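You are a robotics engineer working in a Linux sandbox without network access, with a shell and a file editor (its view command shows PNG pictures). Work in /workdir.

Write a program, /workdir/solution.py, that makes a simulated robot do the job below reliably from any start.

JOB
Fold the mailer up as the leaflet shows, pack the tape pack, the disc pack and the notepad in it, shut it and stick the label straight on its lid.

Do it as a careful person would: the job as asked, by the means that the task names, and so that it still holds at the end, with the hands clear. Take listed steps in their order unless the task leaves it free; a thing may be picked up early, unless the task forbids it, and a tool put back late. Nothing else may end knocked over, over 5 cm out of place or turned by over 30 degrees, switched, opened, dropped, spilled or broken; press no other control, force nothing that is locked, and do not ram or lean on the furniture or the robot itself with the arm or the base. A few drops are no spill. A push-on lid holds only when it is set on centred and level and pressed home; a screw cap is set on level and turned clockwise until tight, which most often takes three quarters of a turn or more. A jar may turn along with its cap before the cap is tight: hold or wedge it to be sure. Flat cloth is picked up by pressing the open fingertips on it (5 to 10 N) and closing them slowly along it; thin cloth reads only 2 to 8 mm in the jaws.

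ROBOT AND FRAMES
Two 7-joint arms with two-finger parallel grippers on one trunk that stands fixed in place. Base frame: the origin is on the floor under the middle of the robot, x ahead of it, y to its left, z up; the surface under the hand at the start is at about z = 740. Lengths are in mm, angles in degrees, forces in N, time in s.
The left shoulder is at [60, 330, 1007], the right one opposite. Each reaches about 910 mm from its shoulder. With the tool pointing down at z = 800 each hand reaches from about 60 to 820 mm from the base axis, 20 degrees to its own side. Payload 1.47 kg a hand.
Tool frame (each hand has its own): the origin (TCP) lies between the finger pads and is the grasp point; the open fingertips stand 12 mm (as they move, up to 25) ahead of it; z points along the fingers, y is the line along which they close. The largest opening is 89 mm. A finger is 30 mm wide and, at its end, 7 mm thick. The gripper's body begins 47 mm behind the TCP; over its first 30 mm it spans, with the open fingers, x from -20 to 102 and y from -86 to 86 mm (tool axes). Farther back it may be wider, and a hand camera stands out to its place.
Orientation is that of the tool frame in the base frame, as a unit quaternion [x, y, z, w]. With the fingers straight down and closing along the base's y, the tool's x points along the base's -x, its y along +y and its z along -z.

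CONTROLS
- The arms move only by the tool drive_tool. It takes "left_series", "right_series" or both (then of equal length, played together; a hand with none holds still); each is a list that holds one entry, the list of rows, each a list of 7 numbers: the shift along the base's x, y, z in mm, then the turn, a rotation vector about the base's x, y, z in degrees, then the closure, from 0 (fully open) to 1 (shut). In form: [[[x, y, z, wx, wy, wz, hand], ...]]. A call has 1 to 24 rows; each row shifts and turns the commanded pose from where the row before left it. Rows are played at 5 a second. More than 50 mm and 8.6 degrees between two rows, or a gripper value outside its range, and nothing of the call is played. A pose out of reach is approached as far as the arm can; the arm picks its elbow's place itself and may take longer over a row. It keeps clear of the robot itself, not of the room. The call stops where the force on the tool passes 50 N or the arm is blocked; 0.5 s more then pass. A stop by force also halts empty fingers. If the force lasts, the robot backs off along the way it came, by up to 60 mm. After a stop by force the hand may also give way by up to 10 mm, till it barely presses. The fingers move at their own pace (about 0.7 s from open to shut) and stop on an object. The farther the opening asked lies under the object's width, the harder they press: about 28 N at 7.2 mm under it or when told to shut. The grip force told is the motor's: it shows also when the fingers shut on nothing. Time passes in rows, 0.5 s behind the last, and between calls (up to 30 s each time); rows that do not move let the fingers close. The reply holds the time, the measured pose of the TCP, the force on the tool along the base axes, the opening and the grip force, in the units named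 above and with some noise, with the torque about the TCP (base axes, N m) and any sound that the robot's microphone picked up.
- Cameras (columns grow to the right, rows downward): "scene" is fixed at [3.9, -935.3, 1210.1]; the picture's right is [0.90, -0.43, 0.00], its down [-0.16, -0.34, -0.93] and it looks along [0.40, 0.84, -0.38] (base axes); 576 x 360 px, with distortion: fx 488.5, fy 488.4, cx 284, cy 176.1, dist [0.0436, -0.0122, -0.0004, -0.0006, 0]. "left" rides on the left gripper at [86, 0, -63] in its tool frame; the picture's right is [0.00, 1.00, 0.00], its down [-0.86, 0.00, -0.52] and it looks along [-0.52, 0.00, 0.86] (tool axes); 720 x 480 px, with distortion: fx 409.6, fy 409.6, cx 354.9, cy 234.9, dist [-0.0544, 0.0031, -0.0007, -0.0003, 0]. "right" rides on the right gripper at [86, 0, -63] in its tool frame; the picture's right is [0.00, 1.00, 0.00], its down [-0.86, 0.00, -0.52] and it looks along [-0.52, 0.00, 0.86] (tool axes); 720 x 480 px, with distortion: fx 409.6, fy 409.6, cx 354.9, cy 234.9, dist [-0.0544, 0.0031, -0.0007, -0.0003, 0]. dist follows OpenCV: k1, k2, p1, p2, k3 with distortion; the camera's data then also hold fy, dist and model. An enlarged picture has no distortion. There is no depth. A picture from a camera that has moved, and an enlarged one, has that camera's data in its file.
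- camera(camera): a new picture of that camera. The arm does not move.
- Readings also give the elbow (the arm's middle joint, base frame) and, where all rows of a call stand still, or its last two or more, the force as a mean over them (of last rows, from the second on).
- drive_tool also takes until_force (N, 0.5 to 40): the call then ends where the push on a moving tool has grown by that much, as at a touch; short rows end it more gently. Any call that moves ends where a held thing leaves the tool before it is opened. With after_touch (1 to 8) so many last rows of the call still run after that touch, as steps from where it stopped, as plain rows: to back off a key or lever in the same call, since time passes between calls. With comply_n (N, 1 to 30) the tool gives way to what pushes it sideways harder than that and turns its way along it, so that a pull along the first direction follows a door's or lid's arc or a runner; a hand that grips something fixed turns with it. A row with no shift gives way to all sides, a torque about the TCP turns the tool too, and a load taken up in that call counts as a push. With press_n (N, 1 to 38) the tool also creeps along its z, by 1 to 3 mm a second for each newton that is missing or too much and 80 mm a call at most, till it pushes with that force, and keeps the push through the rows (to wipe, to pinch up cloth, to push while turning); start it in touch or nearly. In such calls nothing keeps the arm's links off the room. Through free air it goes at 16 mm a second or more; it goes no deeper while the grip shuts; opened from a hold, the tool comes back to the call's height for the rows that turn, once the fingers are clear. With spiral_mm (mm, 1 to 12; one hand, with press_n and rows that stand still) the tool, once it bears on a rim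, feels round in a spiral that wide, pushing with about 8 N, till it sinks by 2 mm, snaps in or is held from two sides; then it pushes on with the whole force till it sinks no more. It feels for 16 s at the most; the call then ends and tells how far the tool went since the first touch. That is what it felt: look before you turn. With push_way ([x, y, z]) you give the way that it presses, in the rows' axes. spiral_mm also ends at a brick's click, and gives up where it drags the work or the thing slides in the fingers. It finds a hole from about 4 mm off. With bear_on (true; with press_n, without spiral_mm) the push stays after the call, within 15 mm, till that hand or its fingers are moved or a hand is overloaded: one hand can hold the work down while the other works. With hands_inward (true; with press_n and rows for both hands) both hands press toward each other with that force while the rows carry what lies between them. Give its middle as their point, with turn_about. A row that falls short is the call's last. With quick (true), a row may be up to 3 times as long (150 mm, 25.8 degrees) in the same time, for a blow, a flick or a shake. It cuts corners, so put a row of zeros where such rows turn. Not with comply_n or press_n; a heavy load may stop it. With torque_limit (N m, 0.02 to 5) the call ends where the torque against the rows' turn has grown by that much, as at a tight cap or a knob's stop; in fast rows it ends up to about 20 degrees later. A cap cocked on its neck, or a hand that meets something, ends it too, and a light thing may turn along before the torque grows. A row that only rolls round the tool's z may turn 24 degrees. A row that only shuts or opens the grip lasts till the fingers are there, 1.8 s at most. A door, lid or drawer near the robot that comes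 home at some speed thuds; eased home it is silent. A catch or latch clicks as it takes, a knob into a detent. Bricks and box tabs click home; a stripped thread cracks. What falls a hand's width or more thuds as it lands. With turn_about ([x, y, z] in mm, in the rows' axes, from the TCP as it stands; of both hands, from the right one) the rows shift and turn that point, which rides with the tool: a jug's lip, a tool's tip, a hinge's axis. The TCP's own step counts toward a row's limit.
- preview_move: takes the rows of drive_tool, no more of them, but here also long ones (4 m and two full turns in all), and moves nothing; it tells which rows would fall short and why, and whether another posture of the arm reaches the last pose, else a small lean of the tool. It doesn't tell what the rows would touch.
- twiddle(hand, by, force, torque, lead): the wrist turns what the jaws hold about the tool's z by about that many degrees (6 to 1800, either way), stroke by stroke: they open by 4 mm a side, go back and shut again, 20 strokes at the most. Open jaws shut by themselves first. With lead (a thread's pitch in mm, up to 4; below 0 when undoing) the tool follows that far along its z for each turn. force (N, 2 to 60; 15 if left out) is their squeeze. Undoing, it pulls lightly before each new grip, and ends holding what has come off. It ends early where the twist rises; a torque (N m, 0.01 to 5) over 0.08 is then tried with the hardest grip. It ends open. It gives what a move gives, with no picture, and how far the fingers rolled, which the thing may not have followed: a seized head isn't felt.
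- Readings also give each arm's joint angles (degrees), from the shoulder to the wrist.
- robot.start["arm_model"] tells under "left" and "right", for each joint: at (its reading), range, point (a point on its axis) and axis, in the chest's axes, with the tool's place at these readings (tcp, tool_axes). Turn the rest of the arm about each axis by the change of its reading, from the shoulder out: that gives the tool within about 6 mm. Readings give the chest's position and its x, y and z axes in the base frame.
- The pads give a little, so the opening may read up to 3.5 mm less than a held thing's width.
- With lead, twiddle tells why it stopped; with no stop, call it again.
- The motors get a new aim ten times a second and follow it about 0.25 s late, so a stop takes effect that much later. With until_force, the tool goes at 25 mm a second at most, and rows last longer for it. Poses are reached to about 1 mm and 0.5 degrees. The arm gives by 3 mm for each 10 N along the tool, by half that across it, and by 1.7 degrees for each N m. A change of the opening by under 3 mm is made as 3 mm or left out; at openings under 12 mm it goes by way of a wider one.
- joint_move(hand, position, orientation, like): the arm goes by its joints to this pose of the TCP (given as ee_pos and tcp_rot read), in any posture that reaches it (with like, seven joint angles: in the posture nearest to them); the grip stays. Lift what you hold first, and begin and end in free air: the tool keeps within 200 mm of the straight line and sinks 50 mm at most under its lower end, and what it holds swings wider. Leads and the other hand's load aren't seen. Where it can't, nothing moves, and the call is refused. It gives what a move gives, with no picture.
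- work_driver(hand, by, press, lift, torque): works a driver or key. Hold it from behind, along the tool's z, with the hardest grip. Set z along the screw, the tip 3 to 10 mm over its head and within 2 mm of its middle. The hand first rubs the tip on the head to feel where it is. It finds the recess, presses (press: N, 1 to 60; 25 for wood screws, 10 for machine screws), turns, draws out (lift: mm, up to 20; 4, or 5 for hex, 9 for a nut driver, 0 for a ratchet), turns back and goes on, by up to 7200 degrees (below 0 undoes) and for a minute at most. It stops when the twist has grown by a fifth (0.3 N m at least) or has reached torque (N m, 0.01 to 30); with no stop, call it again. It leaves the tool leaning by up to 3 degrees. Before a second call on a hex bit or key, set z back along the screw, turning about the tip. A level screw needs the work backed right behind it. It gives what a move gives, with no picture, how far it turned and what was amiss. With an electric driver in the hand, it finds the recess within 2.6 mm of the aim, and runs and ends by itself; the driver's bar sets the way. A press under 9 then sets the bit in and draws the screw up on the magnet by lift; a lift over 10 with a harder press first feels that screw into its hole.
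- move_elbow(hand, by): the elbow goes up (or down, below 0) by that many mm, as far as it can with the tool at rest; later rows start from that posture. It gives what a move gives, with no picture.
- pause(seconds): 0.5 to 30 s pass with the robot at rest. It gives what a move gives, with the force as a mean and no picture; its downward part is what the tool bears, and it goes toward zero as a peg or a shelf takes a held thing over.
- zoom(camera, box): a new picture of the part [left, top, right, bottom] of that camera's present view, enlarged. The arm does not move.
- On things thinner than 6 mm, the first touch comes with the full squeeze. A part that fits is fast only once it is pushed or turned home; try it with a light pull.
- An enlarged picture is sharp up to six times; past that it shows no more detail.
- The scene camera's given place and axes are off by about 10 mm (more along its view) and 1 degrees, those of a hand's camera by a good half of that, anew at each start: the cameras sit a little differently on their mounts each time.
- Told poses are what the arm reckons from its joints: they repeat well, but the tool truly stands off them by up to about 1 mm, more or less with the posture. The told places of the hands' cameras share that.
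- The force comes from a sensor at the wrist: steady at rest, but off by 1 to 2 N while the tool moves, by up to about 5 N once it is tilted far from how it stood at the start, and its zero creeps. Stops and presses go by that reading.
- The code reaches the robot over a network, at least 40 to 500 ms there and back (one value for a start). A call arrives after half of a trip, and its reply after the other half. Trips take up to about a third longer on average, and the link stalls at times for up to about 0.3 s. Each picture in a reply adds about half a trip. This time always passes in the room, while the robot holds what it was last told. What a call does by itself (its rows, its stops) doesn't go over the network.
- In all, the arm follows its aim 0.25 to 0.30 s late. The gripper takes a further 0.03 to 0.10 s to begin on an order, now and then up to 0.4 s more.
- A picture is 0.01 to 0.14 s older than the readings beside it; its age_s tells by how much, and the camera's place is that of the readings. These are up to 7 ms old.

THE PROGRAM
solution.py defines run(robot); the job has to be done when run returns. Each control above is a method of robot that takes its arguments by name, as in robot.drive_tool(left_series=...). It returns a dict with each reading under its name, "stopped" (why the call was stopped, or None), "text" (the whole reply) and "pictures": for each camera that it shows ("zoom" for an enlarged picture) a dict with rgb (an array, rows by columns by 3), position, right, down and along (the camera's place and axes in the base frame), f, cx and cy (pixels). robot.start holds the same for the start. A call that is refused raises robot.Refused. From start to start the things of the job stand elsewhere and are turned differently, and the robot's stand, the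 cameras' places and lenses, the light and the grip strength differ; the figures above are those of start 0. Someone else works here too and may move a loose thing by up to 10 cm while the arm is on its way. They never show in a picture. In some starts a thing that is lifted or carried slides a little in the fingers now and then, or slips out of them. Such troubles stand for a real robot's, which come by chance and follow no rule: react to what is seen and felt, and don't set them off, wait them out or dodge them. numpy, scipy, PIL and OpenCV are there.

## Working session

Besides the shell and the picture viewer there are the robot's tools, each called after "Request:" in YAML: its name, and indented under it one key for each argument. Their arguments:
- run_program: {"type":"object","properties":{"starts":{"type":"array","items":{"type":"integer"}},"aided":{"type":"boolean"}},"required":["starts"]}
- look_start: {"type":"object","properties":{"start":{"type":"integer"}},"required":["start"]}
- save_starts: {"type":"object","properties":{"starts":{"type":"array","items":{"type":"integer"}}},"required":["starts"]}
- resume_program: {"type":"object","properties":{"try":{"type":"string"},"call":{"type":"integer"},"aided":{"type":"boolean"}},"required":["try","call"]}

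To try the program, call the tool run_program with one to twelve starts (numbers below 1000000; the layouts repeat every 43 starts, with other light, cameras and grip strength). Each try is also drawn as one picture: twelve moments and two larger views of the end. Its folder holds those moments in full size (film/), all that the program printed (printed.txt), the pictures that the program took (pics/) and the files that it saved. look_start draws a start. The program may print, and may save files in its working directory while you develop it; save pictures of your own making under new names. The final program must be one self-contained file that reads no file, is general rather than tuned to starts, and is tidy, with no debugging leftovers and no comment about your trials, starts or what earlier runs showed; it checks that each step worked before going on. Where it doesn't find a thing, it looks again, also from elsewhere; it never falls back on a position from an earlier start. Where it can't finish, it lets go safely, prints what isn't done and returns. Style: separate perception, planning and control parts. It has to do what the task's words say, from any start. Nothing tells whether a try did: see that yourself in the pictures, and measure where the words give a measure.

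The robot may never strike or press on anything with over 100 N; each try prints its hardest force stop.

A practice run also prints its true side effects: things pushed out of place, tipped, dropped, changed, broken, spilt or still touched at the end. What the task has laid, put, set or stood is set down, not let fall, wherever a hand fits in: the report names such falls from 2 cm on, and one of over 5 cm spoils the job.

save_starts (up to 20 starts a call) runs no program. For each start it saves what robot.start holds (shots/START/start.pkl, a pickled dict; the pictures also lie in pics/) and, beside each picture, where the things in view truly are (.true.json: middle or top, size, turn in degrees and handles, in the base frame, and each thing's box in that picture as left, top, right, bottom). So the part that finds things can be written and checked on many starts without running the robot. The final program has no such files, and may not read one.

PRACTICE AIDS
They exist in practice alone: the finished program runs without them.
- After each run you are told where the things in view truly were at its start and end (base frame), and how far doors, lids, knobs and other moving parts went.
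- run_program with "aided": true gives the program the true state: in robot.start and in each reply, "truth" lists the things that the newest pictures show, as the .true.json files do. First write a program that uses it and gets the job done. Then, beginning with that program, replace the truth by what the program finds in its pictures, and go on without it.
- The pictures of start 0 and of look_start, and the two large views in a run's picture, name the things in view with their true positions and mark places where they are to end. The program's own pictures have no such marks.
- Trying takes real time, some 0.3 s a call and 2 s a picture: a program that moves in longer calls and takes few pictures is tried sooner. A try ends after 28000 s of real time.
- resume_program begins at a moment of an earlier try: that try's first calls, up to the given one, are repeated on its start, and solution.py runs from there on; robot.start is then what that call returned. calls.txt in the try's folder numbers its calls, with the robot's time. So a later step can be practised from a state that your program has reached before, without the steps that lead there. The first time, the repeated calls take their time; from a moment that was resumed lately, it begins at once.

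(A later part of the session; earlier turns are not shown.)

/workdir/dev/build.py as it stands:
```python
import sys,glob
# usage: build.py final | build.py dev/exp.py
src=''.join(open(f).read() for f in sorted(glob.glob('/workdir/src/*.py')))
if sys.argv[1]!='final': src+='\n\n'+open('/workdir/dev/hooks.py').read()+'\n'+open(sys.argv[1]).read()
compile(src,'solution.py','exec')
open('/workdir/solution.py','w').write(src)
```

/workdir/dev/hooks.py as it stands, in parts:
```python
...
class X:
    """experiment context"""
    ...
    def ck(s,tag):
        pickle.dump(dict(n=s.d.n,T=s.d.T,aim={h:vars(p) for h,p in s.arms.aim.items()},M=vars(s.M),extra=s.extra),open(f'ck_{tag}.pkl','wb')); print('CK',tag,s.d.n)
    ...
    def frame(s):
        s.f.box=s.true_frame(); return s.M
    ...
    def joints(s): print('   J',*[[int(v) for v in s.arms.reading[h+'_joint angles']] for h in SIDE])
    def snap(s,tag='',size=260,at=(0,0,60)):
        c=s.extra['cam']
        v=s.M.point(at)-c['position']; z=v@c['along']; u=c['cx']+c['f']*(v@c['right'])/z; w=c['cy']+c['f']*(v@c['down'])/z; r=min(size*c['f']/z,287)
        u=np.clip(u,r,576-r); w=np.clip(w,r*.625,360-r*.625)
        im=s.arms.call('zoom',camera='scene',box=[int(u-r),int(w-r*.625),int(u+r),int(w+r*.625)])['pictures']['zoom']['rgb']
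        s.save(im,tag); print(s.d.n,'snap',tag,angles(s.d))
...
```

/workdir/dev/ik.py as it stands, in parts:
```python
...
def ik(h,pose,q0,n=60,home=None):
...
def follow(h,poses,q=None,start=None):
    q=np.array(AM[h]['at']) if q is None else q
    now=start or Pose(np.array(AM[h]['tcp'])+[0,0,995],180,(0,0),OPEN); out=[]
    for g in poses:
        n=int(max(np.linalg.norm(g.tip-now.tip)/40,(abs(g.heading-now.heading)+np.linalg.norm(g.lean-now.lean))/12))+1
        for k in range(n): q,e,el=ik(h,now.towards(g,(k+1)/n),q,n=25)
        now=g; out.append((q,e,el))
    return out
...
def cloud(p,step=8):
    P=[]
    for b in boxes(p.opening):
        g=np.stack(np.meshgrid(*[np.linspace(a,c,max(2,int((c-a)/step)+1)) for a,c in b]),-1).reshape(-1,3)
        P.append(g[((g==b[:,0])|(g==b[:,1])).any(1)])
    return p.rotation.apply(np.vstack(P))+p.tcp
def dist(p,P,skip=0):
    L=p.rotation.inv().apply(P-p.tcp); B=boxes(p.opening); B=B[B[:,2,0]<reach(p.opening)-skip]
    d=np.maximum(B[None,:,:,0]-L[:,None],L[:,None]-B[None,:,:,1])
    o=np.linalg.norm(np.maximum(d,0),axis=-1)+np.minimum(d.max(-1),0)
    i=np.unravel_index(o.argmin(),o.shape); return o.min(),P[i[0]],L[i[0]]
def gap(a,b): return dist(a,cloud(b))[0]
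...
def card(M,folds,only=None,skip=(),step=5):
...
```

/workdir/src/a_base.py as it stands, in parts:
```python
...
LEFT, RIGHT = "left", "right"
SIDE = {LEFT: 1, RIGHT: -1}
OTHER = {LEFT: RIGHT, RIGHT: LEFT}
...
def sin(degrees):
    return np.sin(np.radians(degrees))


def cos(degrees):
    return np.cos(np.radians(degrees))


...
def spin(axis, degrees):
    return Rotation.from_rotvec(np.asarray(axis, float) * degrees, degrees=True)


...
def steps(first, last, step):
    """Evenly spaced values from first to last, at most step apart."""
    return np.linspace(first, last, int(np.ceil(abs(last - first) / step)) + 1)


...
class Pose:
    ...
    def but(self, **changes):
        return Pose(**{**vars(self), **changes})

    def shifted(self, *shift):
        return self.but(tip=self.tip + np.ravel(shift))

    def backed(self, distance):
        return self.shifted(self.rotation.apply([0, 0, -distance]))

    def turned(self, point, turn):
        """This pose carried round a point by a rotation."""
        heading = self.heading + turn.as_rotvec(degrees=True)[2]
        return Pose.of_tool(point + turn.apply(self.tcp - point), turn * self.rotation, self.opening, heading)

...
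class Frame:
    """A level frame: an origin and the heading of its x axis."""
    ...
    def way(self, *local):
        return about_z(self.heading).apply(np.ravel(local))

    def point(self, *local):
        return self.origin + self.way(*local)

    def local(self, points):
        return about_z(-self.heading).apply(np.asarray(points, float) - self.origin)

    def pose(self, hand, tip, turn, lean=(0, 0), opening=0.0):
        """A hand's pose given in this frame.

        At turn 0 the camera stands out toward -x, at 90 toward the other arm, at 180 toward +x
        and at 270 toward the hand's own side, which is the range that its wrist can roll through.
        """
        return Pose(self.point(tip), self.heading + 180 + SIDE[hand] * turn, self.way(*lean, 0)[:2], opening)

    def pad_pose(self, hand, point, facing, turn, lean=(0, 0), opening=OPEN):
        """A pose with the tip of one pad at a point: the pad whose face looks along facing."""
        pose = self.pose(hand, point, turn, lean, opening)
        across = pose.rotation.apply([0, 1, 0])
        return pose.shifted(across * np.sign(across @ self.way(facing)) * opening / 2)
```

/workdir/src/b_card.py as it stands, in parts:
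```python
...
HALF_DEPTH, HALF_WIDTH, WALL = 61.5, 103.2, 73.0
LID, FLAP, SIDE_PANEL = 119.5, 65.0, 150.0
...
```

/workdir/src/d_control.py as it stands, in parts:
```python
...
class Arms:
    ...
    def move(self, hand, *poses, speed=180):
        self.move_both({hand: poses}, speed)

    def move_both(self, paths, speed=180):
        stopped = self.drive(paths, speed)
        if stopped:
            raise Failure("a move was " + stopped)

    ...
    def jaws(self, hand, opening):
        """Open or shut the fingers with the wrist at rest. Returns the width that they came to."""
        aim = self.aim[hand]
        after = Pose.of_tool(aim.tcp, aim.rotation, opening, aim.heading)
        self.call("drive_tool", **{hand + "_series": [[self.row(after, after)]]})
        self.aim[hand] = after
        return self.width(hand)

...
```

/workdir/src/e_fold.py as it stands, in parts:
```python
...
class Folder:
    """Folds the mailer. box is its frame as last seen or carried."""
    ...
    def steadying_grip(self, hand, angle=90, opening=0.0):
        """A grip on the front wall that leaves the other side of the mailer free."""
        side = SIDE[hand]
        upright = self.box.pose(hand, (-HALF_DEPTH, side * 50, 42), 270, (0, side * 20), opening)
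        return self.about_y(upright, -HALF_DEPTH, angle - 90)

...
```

```bash
cd /workdir && cat >> src/e_fold.py <<'EOF'

    def take_front_wall(self, hand, angle):
        """Take the leaning front wall between the pads, to steady the mailer."""
        ready = self.steadying_grip(hand, angle, 44)
        self.arms.move(hand, ready.backed(90), ready.backed(45))
        self.arms.move(hand, ready, self.steadying_grip(hand, angle, 16), self.steadying_grip(hand, angle), speed=70)
        self.arms.move(hand, self.steadying_grip(hand, 80).shifted(0, 0, -1.5), speed=40)

    def ear_path(self, hand, end):
        """The shut fingers' way round the front (-1) or back (1) ear, low down so that the wall keeps standing."""
        side = SIDE[hand]
        if end > 0:
            stations = [(-42, 200, 60, 0, 50), (-42, 144, 22, 0, 50), (10, 143, 22, 0, 50), (32, 135, 22, -5, 50),
                        (44, 116, 22, -16, 42), (44, 92, 22, -22, 28), (34, 68, 22, -22, 18), (24, 58, 22, -22, 15)]
        else:
            stations = [(-42, 140, 110, 0, 15), (-42, 140, 18, 0, 15), (12, 142, 18, 0, 15), (34, 134, 18, 0, 15),
                        (46, 116, 18, 0, 15), (46, 92, 18, 0, 15), (36, 68, 18, 0, 12), (25, 58, 18, 0, 10)]
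        return [self.box.pose(hand, (end * (HALF_DEPTH - inward), side * y, z), 10, (lean_x, side * lean_y))
                for inward, y, z, lean_x, lean_y in stations]

    def fold_ear(self, hand, end):
        path = self.ear_path(hand, end)
        self.arms.move(hand, path[0].shifted(0, 0, 70), path[0])
        self.arms.move(hand, *path[1:], speed=70)
        self.arms.move(hand, *path[-2:-5:-1], speed=90)
        self.arms.move(hand, self.arms.aim[hand].backed(100))

    def raise_side(self, hand):
        """Tilt the mailer, reach under its side panel and stand that up."""
        arms, box, side, other = self.arms, self.box, SIDE[hand], OTHER[hand]
        level = arms.aim[other]
        tilted = level.turned(box.point(0, -side * (HALF_WIDTH + SIDE_PANEL), 0), spin(box.way(side, 0, 0), 9))
        under = box.pose(hand, (-20, side * 232, 22), 40, (0, side * 45))
        arms.move_both({hand: [under.shifted(box.way(0, side * 45, 120))], other: [level]})
        arms.move(other, tilted, speed=60)
        arms.move(hand, under.shifted(box.way(0, side * 45, 25)), under, speed=80)
        arms.move(other, level, speed=60)
        arms.move(hand, *[box.pose(hand, (-20 + angle / 6, side * (HALF_WIDTH + 130 * cos(angle) + 8 * sin(angle)),
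                                          130 * sin(angle) + 2), 40 - angle / 2.2, (0, side * 45))
                          for angle in steps(15, 88, 6)], speed=90)

    def rolling_pose(self, hand, angle):
        """The inner finger on the inner wall when that has been rolled over by this angle."""
        side = SIDE[hand]
        inner = 97 - 52 * sin(angle) + 10 * max(cos(angle), 0)
        opening = np.interp(angle, (20, 80), (0, 1)) * (np.interp(angle, (100, 135), (112, 106)) - inner)
        return self.box.pad_pose(hand, (-5, side * inner, 76 + 52 * cos(angle)), (0, side, 0) if opening else (0, side, 0), 0,
                                 (0, side * np.interp(angle, (0, 85), (45, 0))), opening)
EOF
cat > /tmp/t4.py <<'EOF'
exec(open('/workdir/dev/ik.py').read()); exec(open('/workdir/src/e_fold.py').read())
for h,pos in ((LEFT,(440,-100)),(LEFT,(440,0)),(LEFT,(440,-200)),(RIGHT,(440,-100)),(RIGHT,(440,-200)),(RIGHT,(440,0))):
    M=Frame((*pos,740),0); f=Folder(None,M); s=SIDE[h]
    cards={a:card(M,{'back':a,'front':80},only=('back','lid',h+' wing','flap','front')) for a in (66,78,90)}
    Rh=f.steadying_grip(OTHER[h],80)
    for name,P in (('back',f.ear_path(h,1)),('front',f.ear_path(h,-1)),('under',[M.pose(h,(-20,s*277,47),40,(0,s*45)),M.pose(h,(-20,s*232,22),40,(0,s*45))]+[f.rolling_pose(h,a) for a in (0,30,60,90,130,178)]),('steady',[f.steadying_grip(h,80)])):
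        o=follow(h,[P[0].shifted(0,0,100)]+P)[1:]
        print(h,pos,name,'err',[int(e) for q,e,el in o],'q7',[int(q[6]) for q,e,el in o],'q4',int(max(q[3] for q,e,el in o)))
        if pos==(440,-100): print('    card',[int(min(dist(p,c)[0] for c in cards.values())) for p in P],'hand',[int(gap(p,Rh)) for p in P],'z',int(min(cloud(p)[:,2].min() for p in P)-740))
EOF
python3 /tmp/t4.py
```

```text
left (440, -100) back err [0, 0, 0, 0, 0, 0, 251, 303] q7 [-175, -174, -174, -175, -174, -174, -175, -175] q4 148
    card [54, 10, 16, 16, 28, 7, -1, -7] hand [275, 226, 201, 183, 159, 121, 84, 71] z 14
left (440, -100) front err [0, 0, 0, 0, 0, 0, 0, 0] q7 [-142, -160, -164, -164, -162, -159, -150, -145] q4 150
    card [54, 14, 22, 28, 16, 16, 18, 7] hand [136, 143, 144, 137, 122, 99, 69, 53] z 15
left (440, -100) under err [0, 0, 0, 0, 0, 0, 0, 0] q7 [-175, -174, -175, -170, -138, -116, -113, -114] q4 149
    card [140, 106, 40, 28, 8, 8, 8, 8] hand [303, 258, 142, 110, 73, 51, 60, 83] z 11
left (440, -100) steady err [0] q7 [136] q4 144
    card [0] hand [59] z 35
left (440, 0) back err [0, 0, 0, 0, 0, 0, 49, 162] q7 [-175, -174, -174, -175, -174, -173, -175, -175] q4 155
left (440, 0) front err [0, 0, 4, 0, 0, 0, 0, 0] q7 [-151, -170, -175, -175, -172, -169, -160, -153] q4 161
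left (440, 0) under err [0, 0, 0, 0, 0, 0, 0, 0] q7 [-175, -174, -175, -173, -170, -168, -170, -172] q4 147
left (440, 0) steady err [0] q7 [81] q4 153
left (440, -200) back err [0, 0, 0, 0, 0, 0, 0, 0] q7 [-175, -174, -174, -175, -174, -174, -170, -163] q4 135
left (440, -200) front err [0, 0, 0, 0, 0, 0, 0, 0] q7 [-132, -141, -145, -145, -143, -140, -133, -129] q4 137
left (440, -200) under err [0, 0, 0, 0, 0, 0, 0, 0] q7 [-175, -175, -175, -160, -136, -126, -126, -127] q4 146
left (440, -200) steady err [0] q7 [154] q4 126
right (440, -100) back err [0, 0, 0, 0, 0, 0, 0, 0] q7 [-169, -168, -168, -168, -165, -157, -154, -156] q4 160
    card [54, 10, 16, 16, 28, 7, -1, -7] hand [275, 226, 201, 183, 159, 121, 84, 71] z 14
right (440, -100) front err [0, 0, 0, 0, 0, 0, 0, 0] q7 [-133, -134, -138, -138, -136, -132, -127, -124] q4 165
    card [54, 14, 22, 28, 16, 16, 18, 7] hand [136, 143, 144, 137, 122, 99, 69, 53] z 15
right (440, -100) under err [0, 0, 0, 0, 0, 0, 0, 0] q7 [-149, -146, -158, -147, -138, -132, -131, -131] q4 144
    card [140, 106, 40, 28, 8, 8, 8, 8] hand [303, 258, 142, 110, 73, 51, 60, 83] z 11
right (440, -100) steady err [0] q7 [67] q4 162
    card [0] hand [59] z 35
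right (440, -200) back err [0, 0, 0, 0, 0, 0, 0, 0] q7 [-172, -171, -171, -171, -169, -160, -151, -150] q4 158
right (440, -200) front err [0, 0, 0, 0, 0, 0, 0, 0] q7 [-144, -143, -142, -140, -137, -133, -127, -123] q4 161
right (440, -200) under err [0, 0, 0, 0, 0, 0, 0, 0] q7 [-155, -152, -165, -156, -147, -139, -139, -140] q4 144
right (440, -200) steady err [0] q7 [59] q4 167
right (440, 0) back err [0, 0, 0, 0, 0, 0, 49, 162] q7 [-167, -165, -165, -165, -162, -156, -175, -175] q4 156
right (440, 0) front err [0, 0, 0, 0, 0, 0, 0, 0] q7 [-124, -135, -142, -141, -138, -134, -127, -123] q4 162
right (440, 0) under err [0, 0, 0, 0, 0, 0, 0, 0] q7 [-144, -142, -151, -140, -132, -124, -121, -122] q4 147
right (440, 0) steady err [0] q7 [79] q4 152
```

```bash
cd /workdir && cat > /tmp/t5.py <<'EOF'
exec(open('/workdir/dev/ik.py').read()); exec(open('/workdir/src/e_fold.py').read())
M=Frame((440,-100,740),0); f=Folder(None,M)
C=np.vstack([card(M,{'back':a,'front':80},only=('back','lid','left wing','flap','front','left front ear'),step=7) for a in (64,76,88)])
C=C[M.local(C)[:,1]>10]
Rc=cloud(f.steadying_grip(RIGHT,80),16)
for u,v in [(-35,144),(-10,144),(10,143),(32,135),(44,116),(44,92),(34,68),(26,60)]:
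    res=[]
    for turn in range(150,291,20):
        for ly in (15,25,35,42,50):
            for lx in (0,-12,-24):
                p=M.pose(LEFT,(61.5-u,v,22),turn,(lx,ly)); c=dist(p,C,skip=10)[0]
                if c<8: continue
                L=M.local(cloud(p,20)); 
                if L[:,2].min()<10: continue
                res.append((int(c),turn,lx,ly,int(L[L[:,2]<82][:,1].max()),int(dist(p,Rc)[0])))
    res.sort(key=lambda r:-min(r[0],16)*5+max(r[4],250)*.5-min(r[5],80)*.5)
    print(u,v,res[:9])
EOF
python3 /tmp/t5.py
```

```text
-35 144 [(16, 150, -12, 50, 301, 225), (18, 190, -24, 50, 301, 219), (17, 170, -24, 50, 307, 217), (17, 230, -24, 50, 313, 227), (14, 190, -12, 50, 300, 227), (15, 250, -24, 42, 310, 221), (13, 170, -12, 50, 295, 223), (13, 210, -12, 50, 302, 227), (14, 210, -24, 50, 315, 226)]
-10 144 [(17, 190, -12, 50, 300, 212), (20, 190, -24, 50, 301, 210), (15, 170, -12, 50, 295, 213), (19, 170, -24, 50, 307, 207), (15, 190, 0, 50, 298, 213), (17, 250, -24, 42, 310, 210), (15, 210, -12, 50, 302, 211), (19, 230, -24, 50, 313, 212), (15, 270, -24, 35, 303, 198)]
10 143 [(17, 190, -24, 42, 270, 195), (19, 210, -24, 42, 278, 198), (13, 190, -24, 35, 250, 186), (26, 170, -24, 42, 281, 190), (12, 190, -24, 25, 229, 171), (13, 170, -24, 35, 261, 183), (14, 170, -12, 42, 272, 198), (20, 170, -12, 50, 294, 202), (17, 190, 0, 50, 297, 201)]
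32 135 [(29, 190, -24, 35, 242, 173), (20, 210, -24, 15, 207, 140), (20, 210, -24, 25, 231, 157), (22, 210, -24, 35, 252, 174), (18, 190, -12, 42, 255, 182), (34, 190, -24, 42, 262, 180), (17, 230, -24, 25, 263, 159), (28, 210, -24, 42, 270, 180), (18, 170, -24, 42, 273, 177)]
44 116 [(24, 190, -12, 42, 236, 159), (19, 190, -24, 42, 243, 158), (19, 210, -24, 25, 212, 136), (21, 210, -24, 35, 233, 153), (20, 210, -24, 42, 251, 158), (15, 210, -12, 42, 256, 159), (14, 190, -12, 35, 218, 156), (26, 190, -12, 50, 272, 161), (18, 230, -12, 42, 272, 159)]
44 92 [(17, 190, -12, 50, 248, 140), (13, 210, -12, 35, 209, 136), (13, 210, -12, 42, 232, 138), (12, 210, -12, 50, 250, 139), (12, 250, -12, 42, 259, 138), (11, 270, -24, 15, 220, 98), (10, 270, -24, 25, 240, 116), (10, 250, -12, 35, 252, 138), (9, 230, -12, 15, 160, 104)]
34 68 [(13, 270, -24, 15, 196, 77), (12, 250, -24, 15, 196, 80), (11, 250, -24, 25, 219, 100), (11, 270, -24, 25, 216, 97), (11, 270, -24, 35, 227, 113), (10, 290, -24, 15, 195, 81), (9, 250, -24, 35, 227, 116), (8, 210, -24, 42, 203, 121), (8, 250, -24, 42, 234, 123)]
26 60 [(12, 210, -24, 50, 231, 124)]
```

```bash
cd /workdir && python3 - <<'EOF'
p='/workdir/src/e_fold.py'; s=open(p).read()
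s=s[:s.index('    def ear_path')]
s+='''    def ear_path(self, hand, end):
        """The shut fingers' way round the front (-1) or back (1) ear, low down so that the wall keeps standing."""
        side = SIDE[hand]
        # Each station: distance in from the wall, y, height, the hand's turn, its lean along x and outward.
        if end > 0:
            stations = [(-42, 190, 62, 195, -12, 48), (-42, 144, 22, 195, -12, 48), (10, 143, 22, 195, -18, 45),
                        (32, 135, 22, 200, -20, 42), (44, 116, 22, 205, -18, 42), (44, 92, 22, 225, -18, 40),
                        (34, 68, 22, 245, -24, 32), (25, 58, 22, 245, -26, 32)]
        else:
            stations = [(-42, 140, 100, 180, -12, 15), (-42, 140, 20, 180, -12, 15), (12, 142, 20, 180, -12, 15),
                        (34, 134, 20, 180, -14, 15), (46, 116, 20, 180, -16, 15), (46, 92, 20, 180, -16, 18),
                        (36, 68, 20, 180, -12, 20), (27, 58, 20, 180, -8, 20)]
        return [self.box.pose(hand, (end * (HALF_DEPTH - inward), side * y, z), turn, (along, side * outward))
                for inward, y, z, turn, along, outward in stations]

    def fold_ear(self, hand, end):
        path = self.ear_path(hand, end)
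        self.arms.move(hand, path[0].shifted(0, 0, 70), path[0])
        self.arms.move(hand, *path[1:5], speed=70)
        self.arms.move(hand, *path[5:], speed=70)
        self.arms.move(hand, *path[-2:-5:-1], speed=90)
        self.arms.move(hand, self.arms.aim[hand].backed(100))

    def side_path(self, hand):
        """The shut fingers' way from under the side panel until that stands upright."""
        side = SIDE[hand]
        return [self.box.pose(hand, (-20 + angle / 6, side * (HALF_WIDTH + 130 * cos(angle) + 12 * sin(angle)),
                                     max(22, 130 * sin(angle) - 4)), 90, (0, side * 45)) for angle in steps(0, 90, 7.5)]

    def raise_side(self, hand):
        """Tilt the mailer, reach under its side panel and stand that up."""
        arms, box, side, other = self.arms, self.box, SIDE[hand], OTHER[hand]
        level = arms.aim[other]
        tilted = level.turned(box.point(0, -side * (HALF_WIDTH + SIDE_PANEL), 0), spin(box.way(side, 0, 0), 9))
        path = self.side_path(hand)
        arms.move(hand, path[0].shifted(box.way(0, side * 45, 120)))
        arms.move(other, tilted, speed=60)
        arms.move(hand, path[0].shifted(box.way(0, side * 45, 25)), path[0], speed=80)
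        arms.move(other, level, speed=60)
        arms.move(hand, *path[1:7], speed=90)
        arms.move(hand, *path[7:], speed=90)

    def rolling_pose(self, hand, angle):
        """The inner fingertip on the inner wall when that has been rolled over by this angle."""
        side = SIDE[hand]
        inner = np.interp(angle, (0, 90), (103, 98)) - 50 * sin(angle) + 12 * max(cos(angle), 0)
        opening = np.interp(angle, (55, 90), (0, 1)) * (np.interp(angle, (100, 135), (112, 106)) - inner)
        height = 77 + 50 * cos(angle)
        return self.box.pose(hand, (-5, side * (inner + opening / 2), height), np.interp(angle, (0, 70), (90, 0)),
                             (0, side * np.interp(angle, (0, 70), (45, 0))), opening)
'''
open(p,'w').write(s)
EOF
cat > dev/exp.py <<'EOF'
def run(robot):
    x=X(robot,('021','walls')); a=x.arms; f=x.f
    x.frame(); f.take_front_wall(RIGHT,74)
    a.move(LEFT,a.aim[LEFT].but(opening=0).shifted(0,30,0))
    f.fold_ear(LEFT,1); x.snap('ear1')
    f.fold_ear(LEFT,-1); x.snap('ears'); x.ck('ears')
    f.raise_side(LEFT); x.snap('raised'); x.ck('raised'); x.joints()
    a.move(RIGHT,f.steadying_grip(RIGHT,89).shifted(0,0,-1.5),speed=40)
    for t0,t1 in ((0,45),(45,90),(90,130),(130,160),(160,178)):
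        a.move(LEFT,*[f.rolling_pose(LEFT,t) for t in steps(t0,t1,7)[1:]],speed=50); x.snap(str(t1),200); x.ck('r%d'%t1)
    a.jaws(LEFT,0); x.snap('shut',200); x.joints()
EOF
python3 dev/build.py dev/exp.py
```

```text
(no output)
```

Request:
resume_program:
  try: "runs/021_start5"
  call: 49
  aided: true

```text
start 5: the program ran to its end; ended at 155 s after 36 calls; force stops 0; side effects: parcel front is still touched; parcel left front ear is still touched; picture: runs/022_start5/film.png
truly, at the start (base frame, mm): mailer middle [486.0, -121.0, 741.0], turned -93.0 degrees; tape pack middle [420.0, 291.0, 756.0], turned -91.0 degrees; mailer inside top [490.0, -121.0, 743.0], turned -93.0 degrees; disc pack middle [520.0, 284.0, 756.0], turned -98.0 degrees; notepad middle [620.0, 277.0, 756.0], turned -89.0 degrees; label middle [393.0, -451.0, 815.0], turned -116.0 degrees; mailer right front ear middle [382.0, -243.0, 741.0], turned to -0.0 degrees (shut 90.0, open 0.0); mailer front wall middle [388.0, -115.0, 741.0], turned to 0.0 degrees (shut 90.0, open 0.0); mailer right outer wall middle [477.0, -261.0, 741.0], turned to 0.0 degrees (shut 90.0, open 0.0); mailer right wall top middle [475.0, -300.0, 741.0], turned to 0.0 degrees (shut 90.0, open 0.0); mailer right inner wall middle [473.0, -340.0, 741.0], turned to 0.0 degrees (shut 90.0, open 0.0); mailer right back ear middle [575.0, -254.0, 741.0], turned to 0.0 degrees (shut 90.0, open 0.0); mailer back wall middle [584.0, -127.0, 741.0], turned to -0.0 degrees (shut 90.0, open 0.0); mailer left front ear middle [397.0, 12.0, 741.0], turned to -0.0 degrees (shut 90.0, open 0.0); goods board middle [520.0, 284.0, 744.0], turned -94.0 degrees; mailer left inner wall middle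 [498.0, 98.0, 741.0], turned to 0.0 degrees (shut 90.0, open 0.0)
truly, at the end (base frame, mm): mailer middle [440.0, -101.0, 742.0], turned -90.0 degrees; tape pack middle [420.0, 291.0, 756.0], turned -91.0 degrees; mailer inside top [444.0, -101.0, 743.0], turned -90.0 degrees; disc pack middle [520.0, 284.0, 756.0], turned -98.0 degrees; notepad middle [620.0, 277.0, 756.0], turned -89.0 degrees; label middle [393.0, -451.0, 815.0], turned -116.0 degrees; mailer left front ear middle [406.0, -1.0, 777.0], turned to 90.4 degrees (shut 90.0, open 0.0); mailer left outer wall middle [440.0, 39.0, 742.0], turned to 0.4 degrees (shut 90.0, open 0.0); mailer front wall middle [377.0, -101.0, 778.0], turned to 88.7 degrees (shut 90.0, open 0.0); mailer left back ear middle [500.0, 7.0, 785.0], turned to 72.6 degrees (shut 90.0, open 0.0); mailer right front ear middle [377.0, -228.0, 777.0], turned to -0.8 degrees (shut 90.0, open 0.0); mailer left wall top middle [441.0, 79.0, 742.0], turned to 0.1 degrees (shut 90.0, open 0.0); mailer right outer wall middle [439.0, -241.0, 742.0], turned to 0.2 degrees (shut 90.0, open 0.0); mailer left inner wall middle [441.0, 118.0, 742.0], turned to -0.0 degrees (shut 90.0, open 0.0); mailer back wall middle [522.0, -101.0, 772.0], turned to 55.0 degrees (shut 90.0, open 0.0); mailer right wall top middle [439.0, -281.0, 742.0], turned to 1.0 degrees (shut 90.0, open 0.0)
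truly, parts that move: mailer right front ear turns from 90 (shut) to 0 (open) degrees: -0 at the start, -8.5 to -0 on the way, -0.8 at the end; mailer front wall turns from 90 (shut) to 0 (open) degrees: 0 at the start, 0 to 142.4 on the way, 88.7 at the end; mailer right outer wall turns from 90 (shut) to 0 (open) degrees: 0 at the start, 0 to 0.8 on the way, 0.2 at the end; mailer right wall top turns from 90 (shut) to 0 (open) degrees: 0 at the start, 0 to 1 on the way, 1 at the end; mailer right inner wall turns from 90 (shut) to 0 (open) degrees: 0 at the start, 0 to 1.1 on the way, 1.1 at the end; mailer right back ear turns from 90 (shut) to 0 (open) degrees: 0 at the start, -0.9 to 0.1 on the way, -0.9 at the end; mailer back wall turns from 90 (shut) to 0 (open) degrees: -0 at the start, -0 to 139.9 on the way, 55 at the end; mailer left front ear turns from 90 (shut) to 0 (open) degrees: -0 at the start, -8.5 to 162.9 on the way, 90.4 at the end
50 take_fron R(-85,-66,81)F(0,2,1)w43 B=66 F=74 lFE?-1 lLW=2 rFE=-1 M(0,0,1) 0 t0
51 take_fron R(-72,-50,41)F(1,2,2)w3 B=65 lFE=-1 lLW=1 M(1,0,2) 0 t0
52 take_fron R(-68,-49,41)F(1,2,4)w3 B=64 F=80 M(2,0,1) 0 t0
53 run L(88,209,174)F(0,1,0)w0  M(1,0,1) 0 t0
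54 fold_ear L(105,190,61)F(0,1,0)w0 lFE?-1 M(1,0,2) 0 t0
55 fold_ear L(17,116,23)F(0,2,0)w0 B=78 lBE=82 lFE=-1 M(2,0,1) 0 t0
56 fold_ear L(37,58,23)F(-1,1,0)w0 B=59 F=79 lBE=145 M(2,0,2) 0 t0
57 fold_ear L(17,117,22)F(0,1,0)w0 B=58 F=80 lBE=77 M(1,0,2) 0 t0
58 fold_ear L(-11,182,92)F(0,0,0)w0 B=57 lBE=73 lLW?1 M(1,0,2) 0 t0
59 snap ear1 B=57 F=80 lBE=73 lFE=-1 lLW?1 rFE=-1
60 fold_ear L(-103,140,101)F(0,1,0)w0 lBE?73 M(1,0,2) 0 t0
61 fold_ear L(-14,116,20)F(0,2,1)w0 B=58 lBE=73 lFE=83 M(1,-1,2) 0 t0
62 fold_ear L(-35,58,20)F(1,1,0)w0 lFE=163 M(0,-1,2) 0 t0
63 fold_ear L(-16,116,21)F(0,0,0)w0 lFE=85 M(0,0,2) 0 t0
64 fold_ear L(-43,142,113)F(0,0,0)w0 lFE=84 M(0,0,2) 0 t0
65 snap ears B=58 F=80 lBE=73 lFE=84 lLW?1 rFE=-1
CK ears 65
66 raise_sid L(-19,278,142)F(0,1,0)w0 lBE?73 M(0,0,2) 0 t0
67 raise_sid R(-68,-59,72)F(1,1,2)w3 B=55 F=67 rIW=1 rWT=1 M(2,-11,15) -2 t12
68 raise_sid L(-20,235,23)F(0,4,1)w0 B=54 F=72 lOW=-1 rIW?1 M(2,-13,17) -2 t8
69 raise_sid R(-68,-48,45)F(0,1,9)w3 B=55 F=80 lBE=73 M(3,0,2) -1 t0
70 raise_sid L(-13,204,88)F(0,1,0)w0  M(3,1,1) -1 t0
71 raise_sid L(-4,114,126)F(0,1,0)w0 B?55 lLW=1 M(3,1,2) -1 t0
72 snap raised B?55 F=80 lBE=73 lFE=84 lLW=1 rIW?1 rWT=1
CK raised 72
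   J [69, 3, -43, 137, 73, 43, -120] [66, -13, -38, 165, 43, 8, 73]
73 run R(-60,-48,45)F(0,1,8)w3 B=55 F=89 M(3,2,2) 0 t0
74 run L(-5,74,112)F(0,0,0)w0  M(3,2,2) 0 t0
75 snap 45 B=55 F=89 lBE=73 lFE=84 lLW=1 rIW?1 rWT=1
CK r45 75
76 run L(-5,80,77)F(0,0,0)w64  M(3,2,1) 0 t0
77 snap 90 B=55 F=89 lBE=73 lFE=84 lLW=1 rIW?1 rWT=1
CK r90 77
78 run L(-5,84,44)F(0,0,1)w47 lFE=86 lLW?1 M(3,2,1) 0 t0
79 snap 130 B=55 F=89 lBE=73 lFE=86 lLW?1 rIW?1 rWT=1
CK r130 79
80 run L(-5,94,31)F(0,0,0)w25 lFE=87 M(3,2,1) 0 t0
81 snap 160 B=55 F=89 lBE=73 lFE=87 lLW?1 rIW?1 rWT=1
CK r160 81
82 run L(-5,101,27)F(0,0,0)w10 lFE=88 M(3,2,1) 0 t0
83 snap 178 B=55 F=89 lBE=73 lFE=88 lLW?1 rIW?1 rWT=1
CK r178 83
84 run L(-5,102,27)F(0,2,0)w3 lFE=90 M(3,2,2) 0 t0
85 snap shut B=55 F=89 lBE=73 lFE=90 lLW?1 rIW?1 rWT=1
   J [77, 25, -37, 120, 23, 40, -155] [60, -7, -38, 157, 36, 24, 79]
```

```bash
cd /workdir; ls; wc -l src/*.py dev/*.py
```

```text
dev
pics
runs
shots
solution.py
src
start0
v
  131 src/a_base.py
   51 src/b_card.py
  116 src/d_control.py
  166 src/e_fold.py
    6 dev/build.py
   27 dev/drv.py
   11 dev/exp.py
   16 dev/geo.py
   22 dev/grip.py
   46 dev/hooks.py
   62 dev/ik.py
   25 dev/layouts.py
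  111 dev/lib.py
    9 dev/mont.py
   27 dev/rect.py
    9 dev/truth.py
  835 total
```

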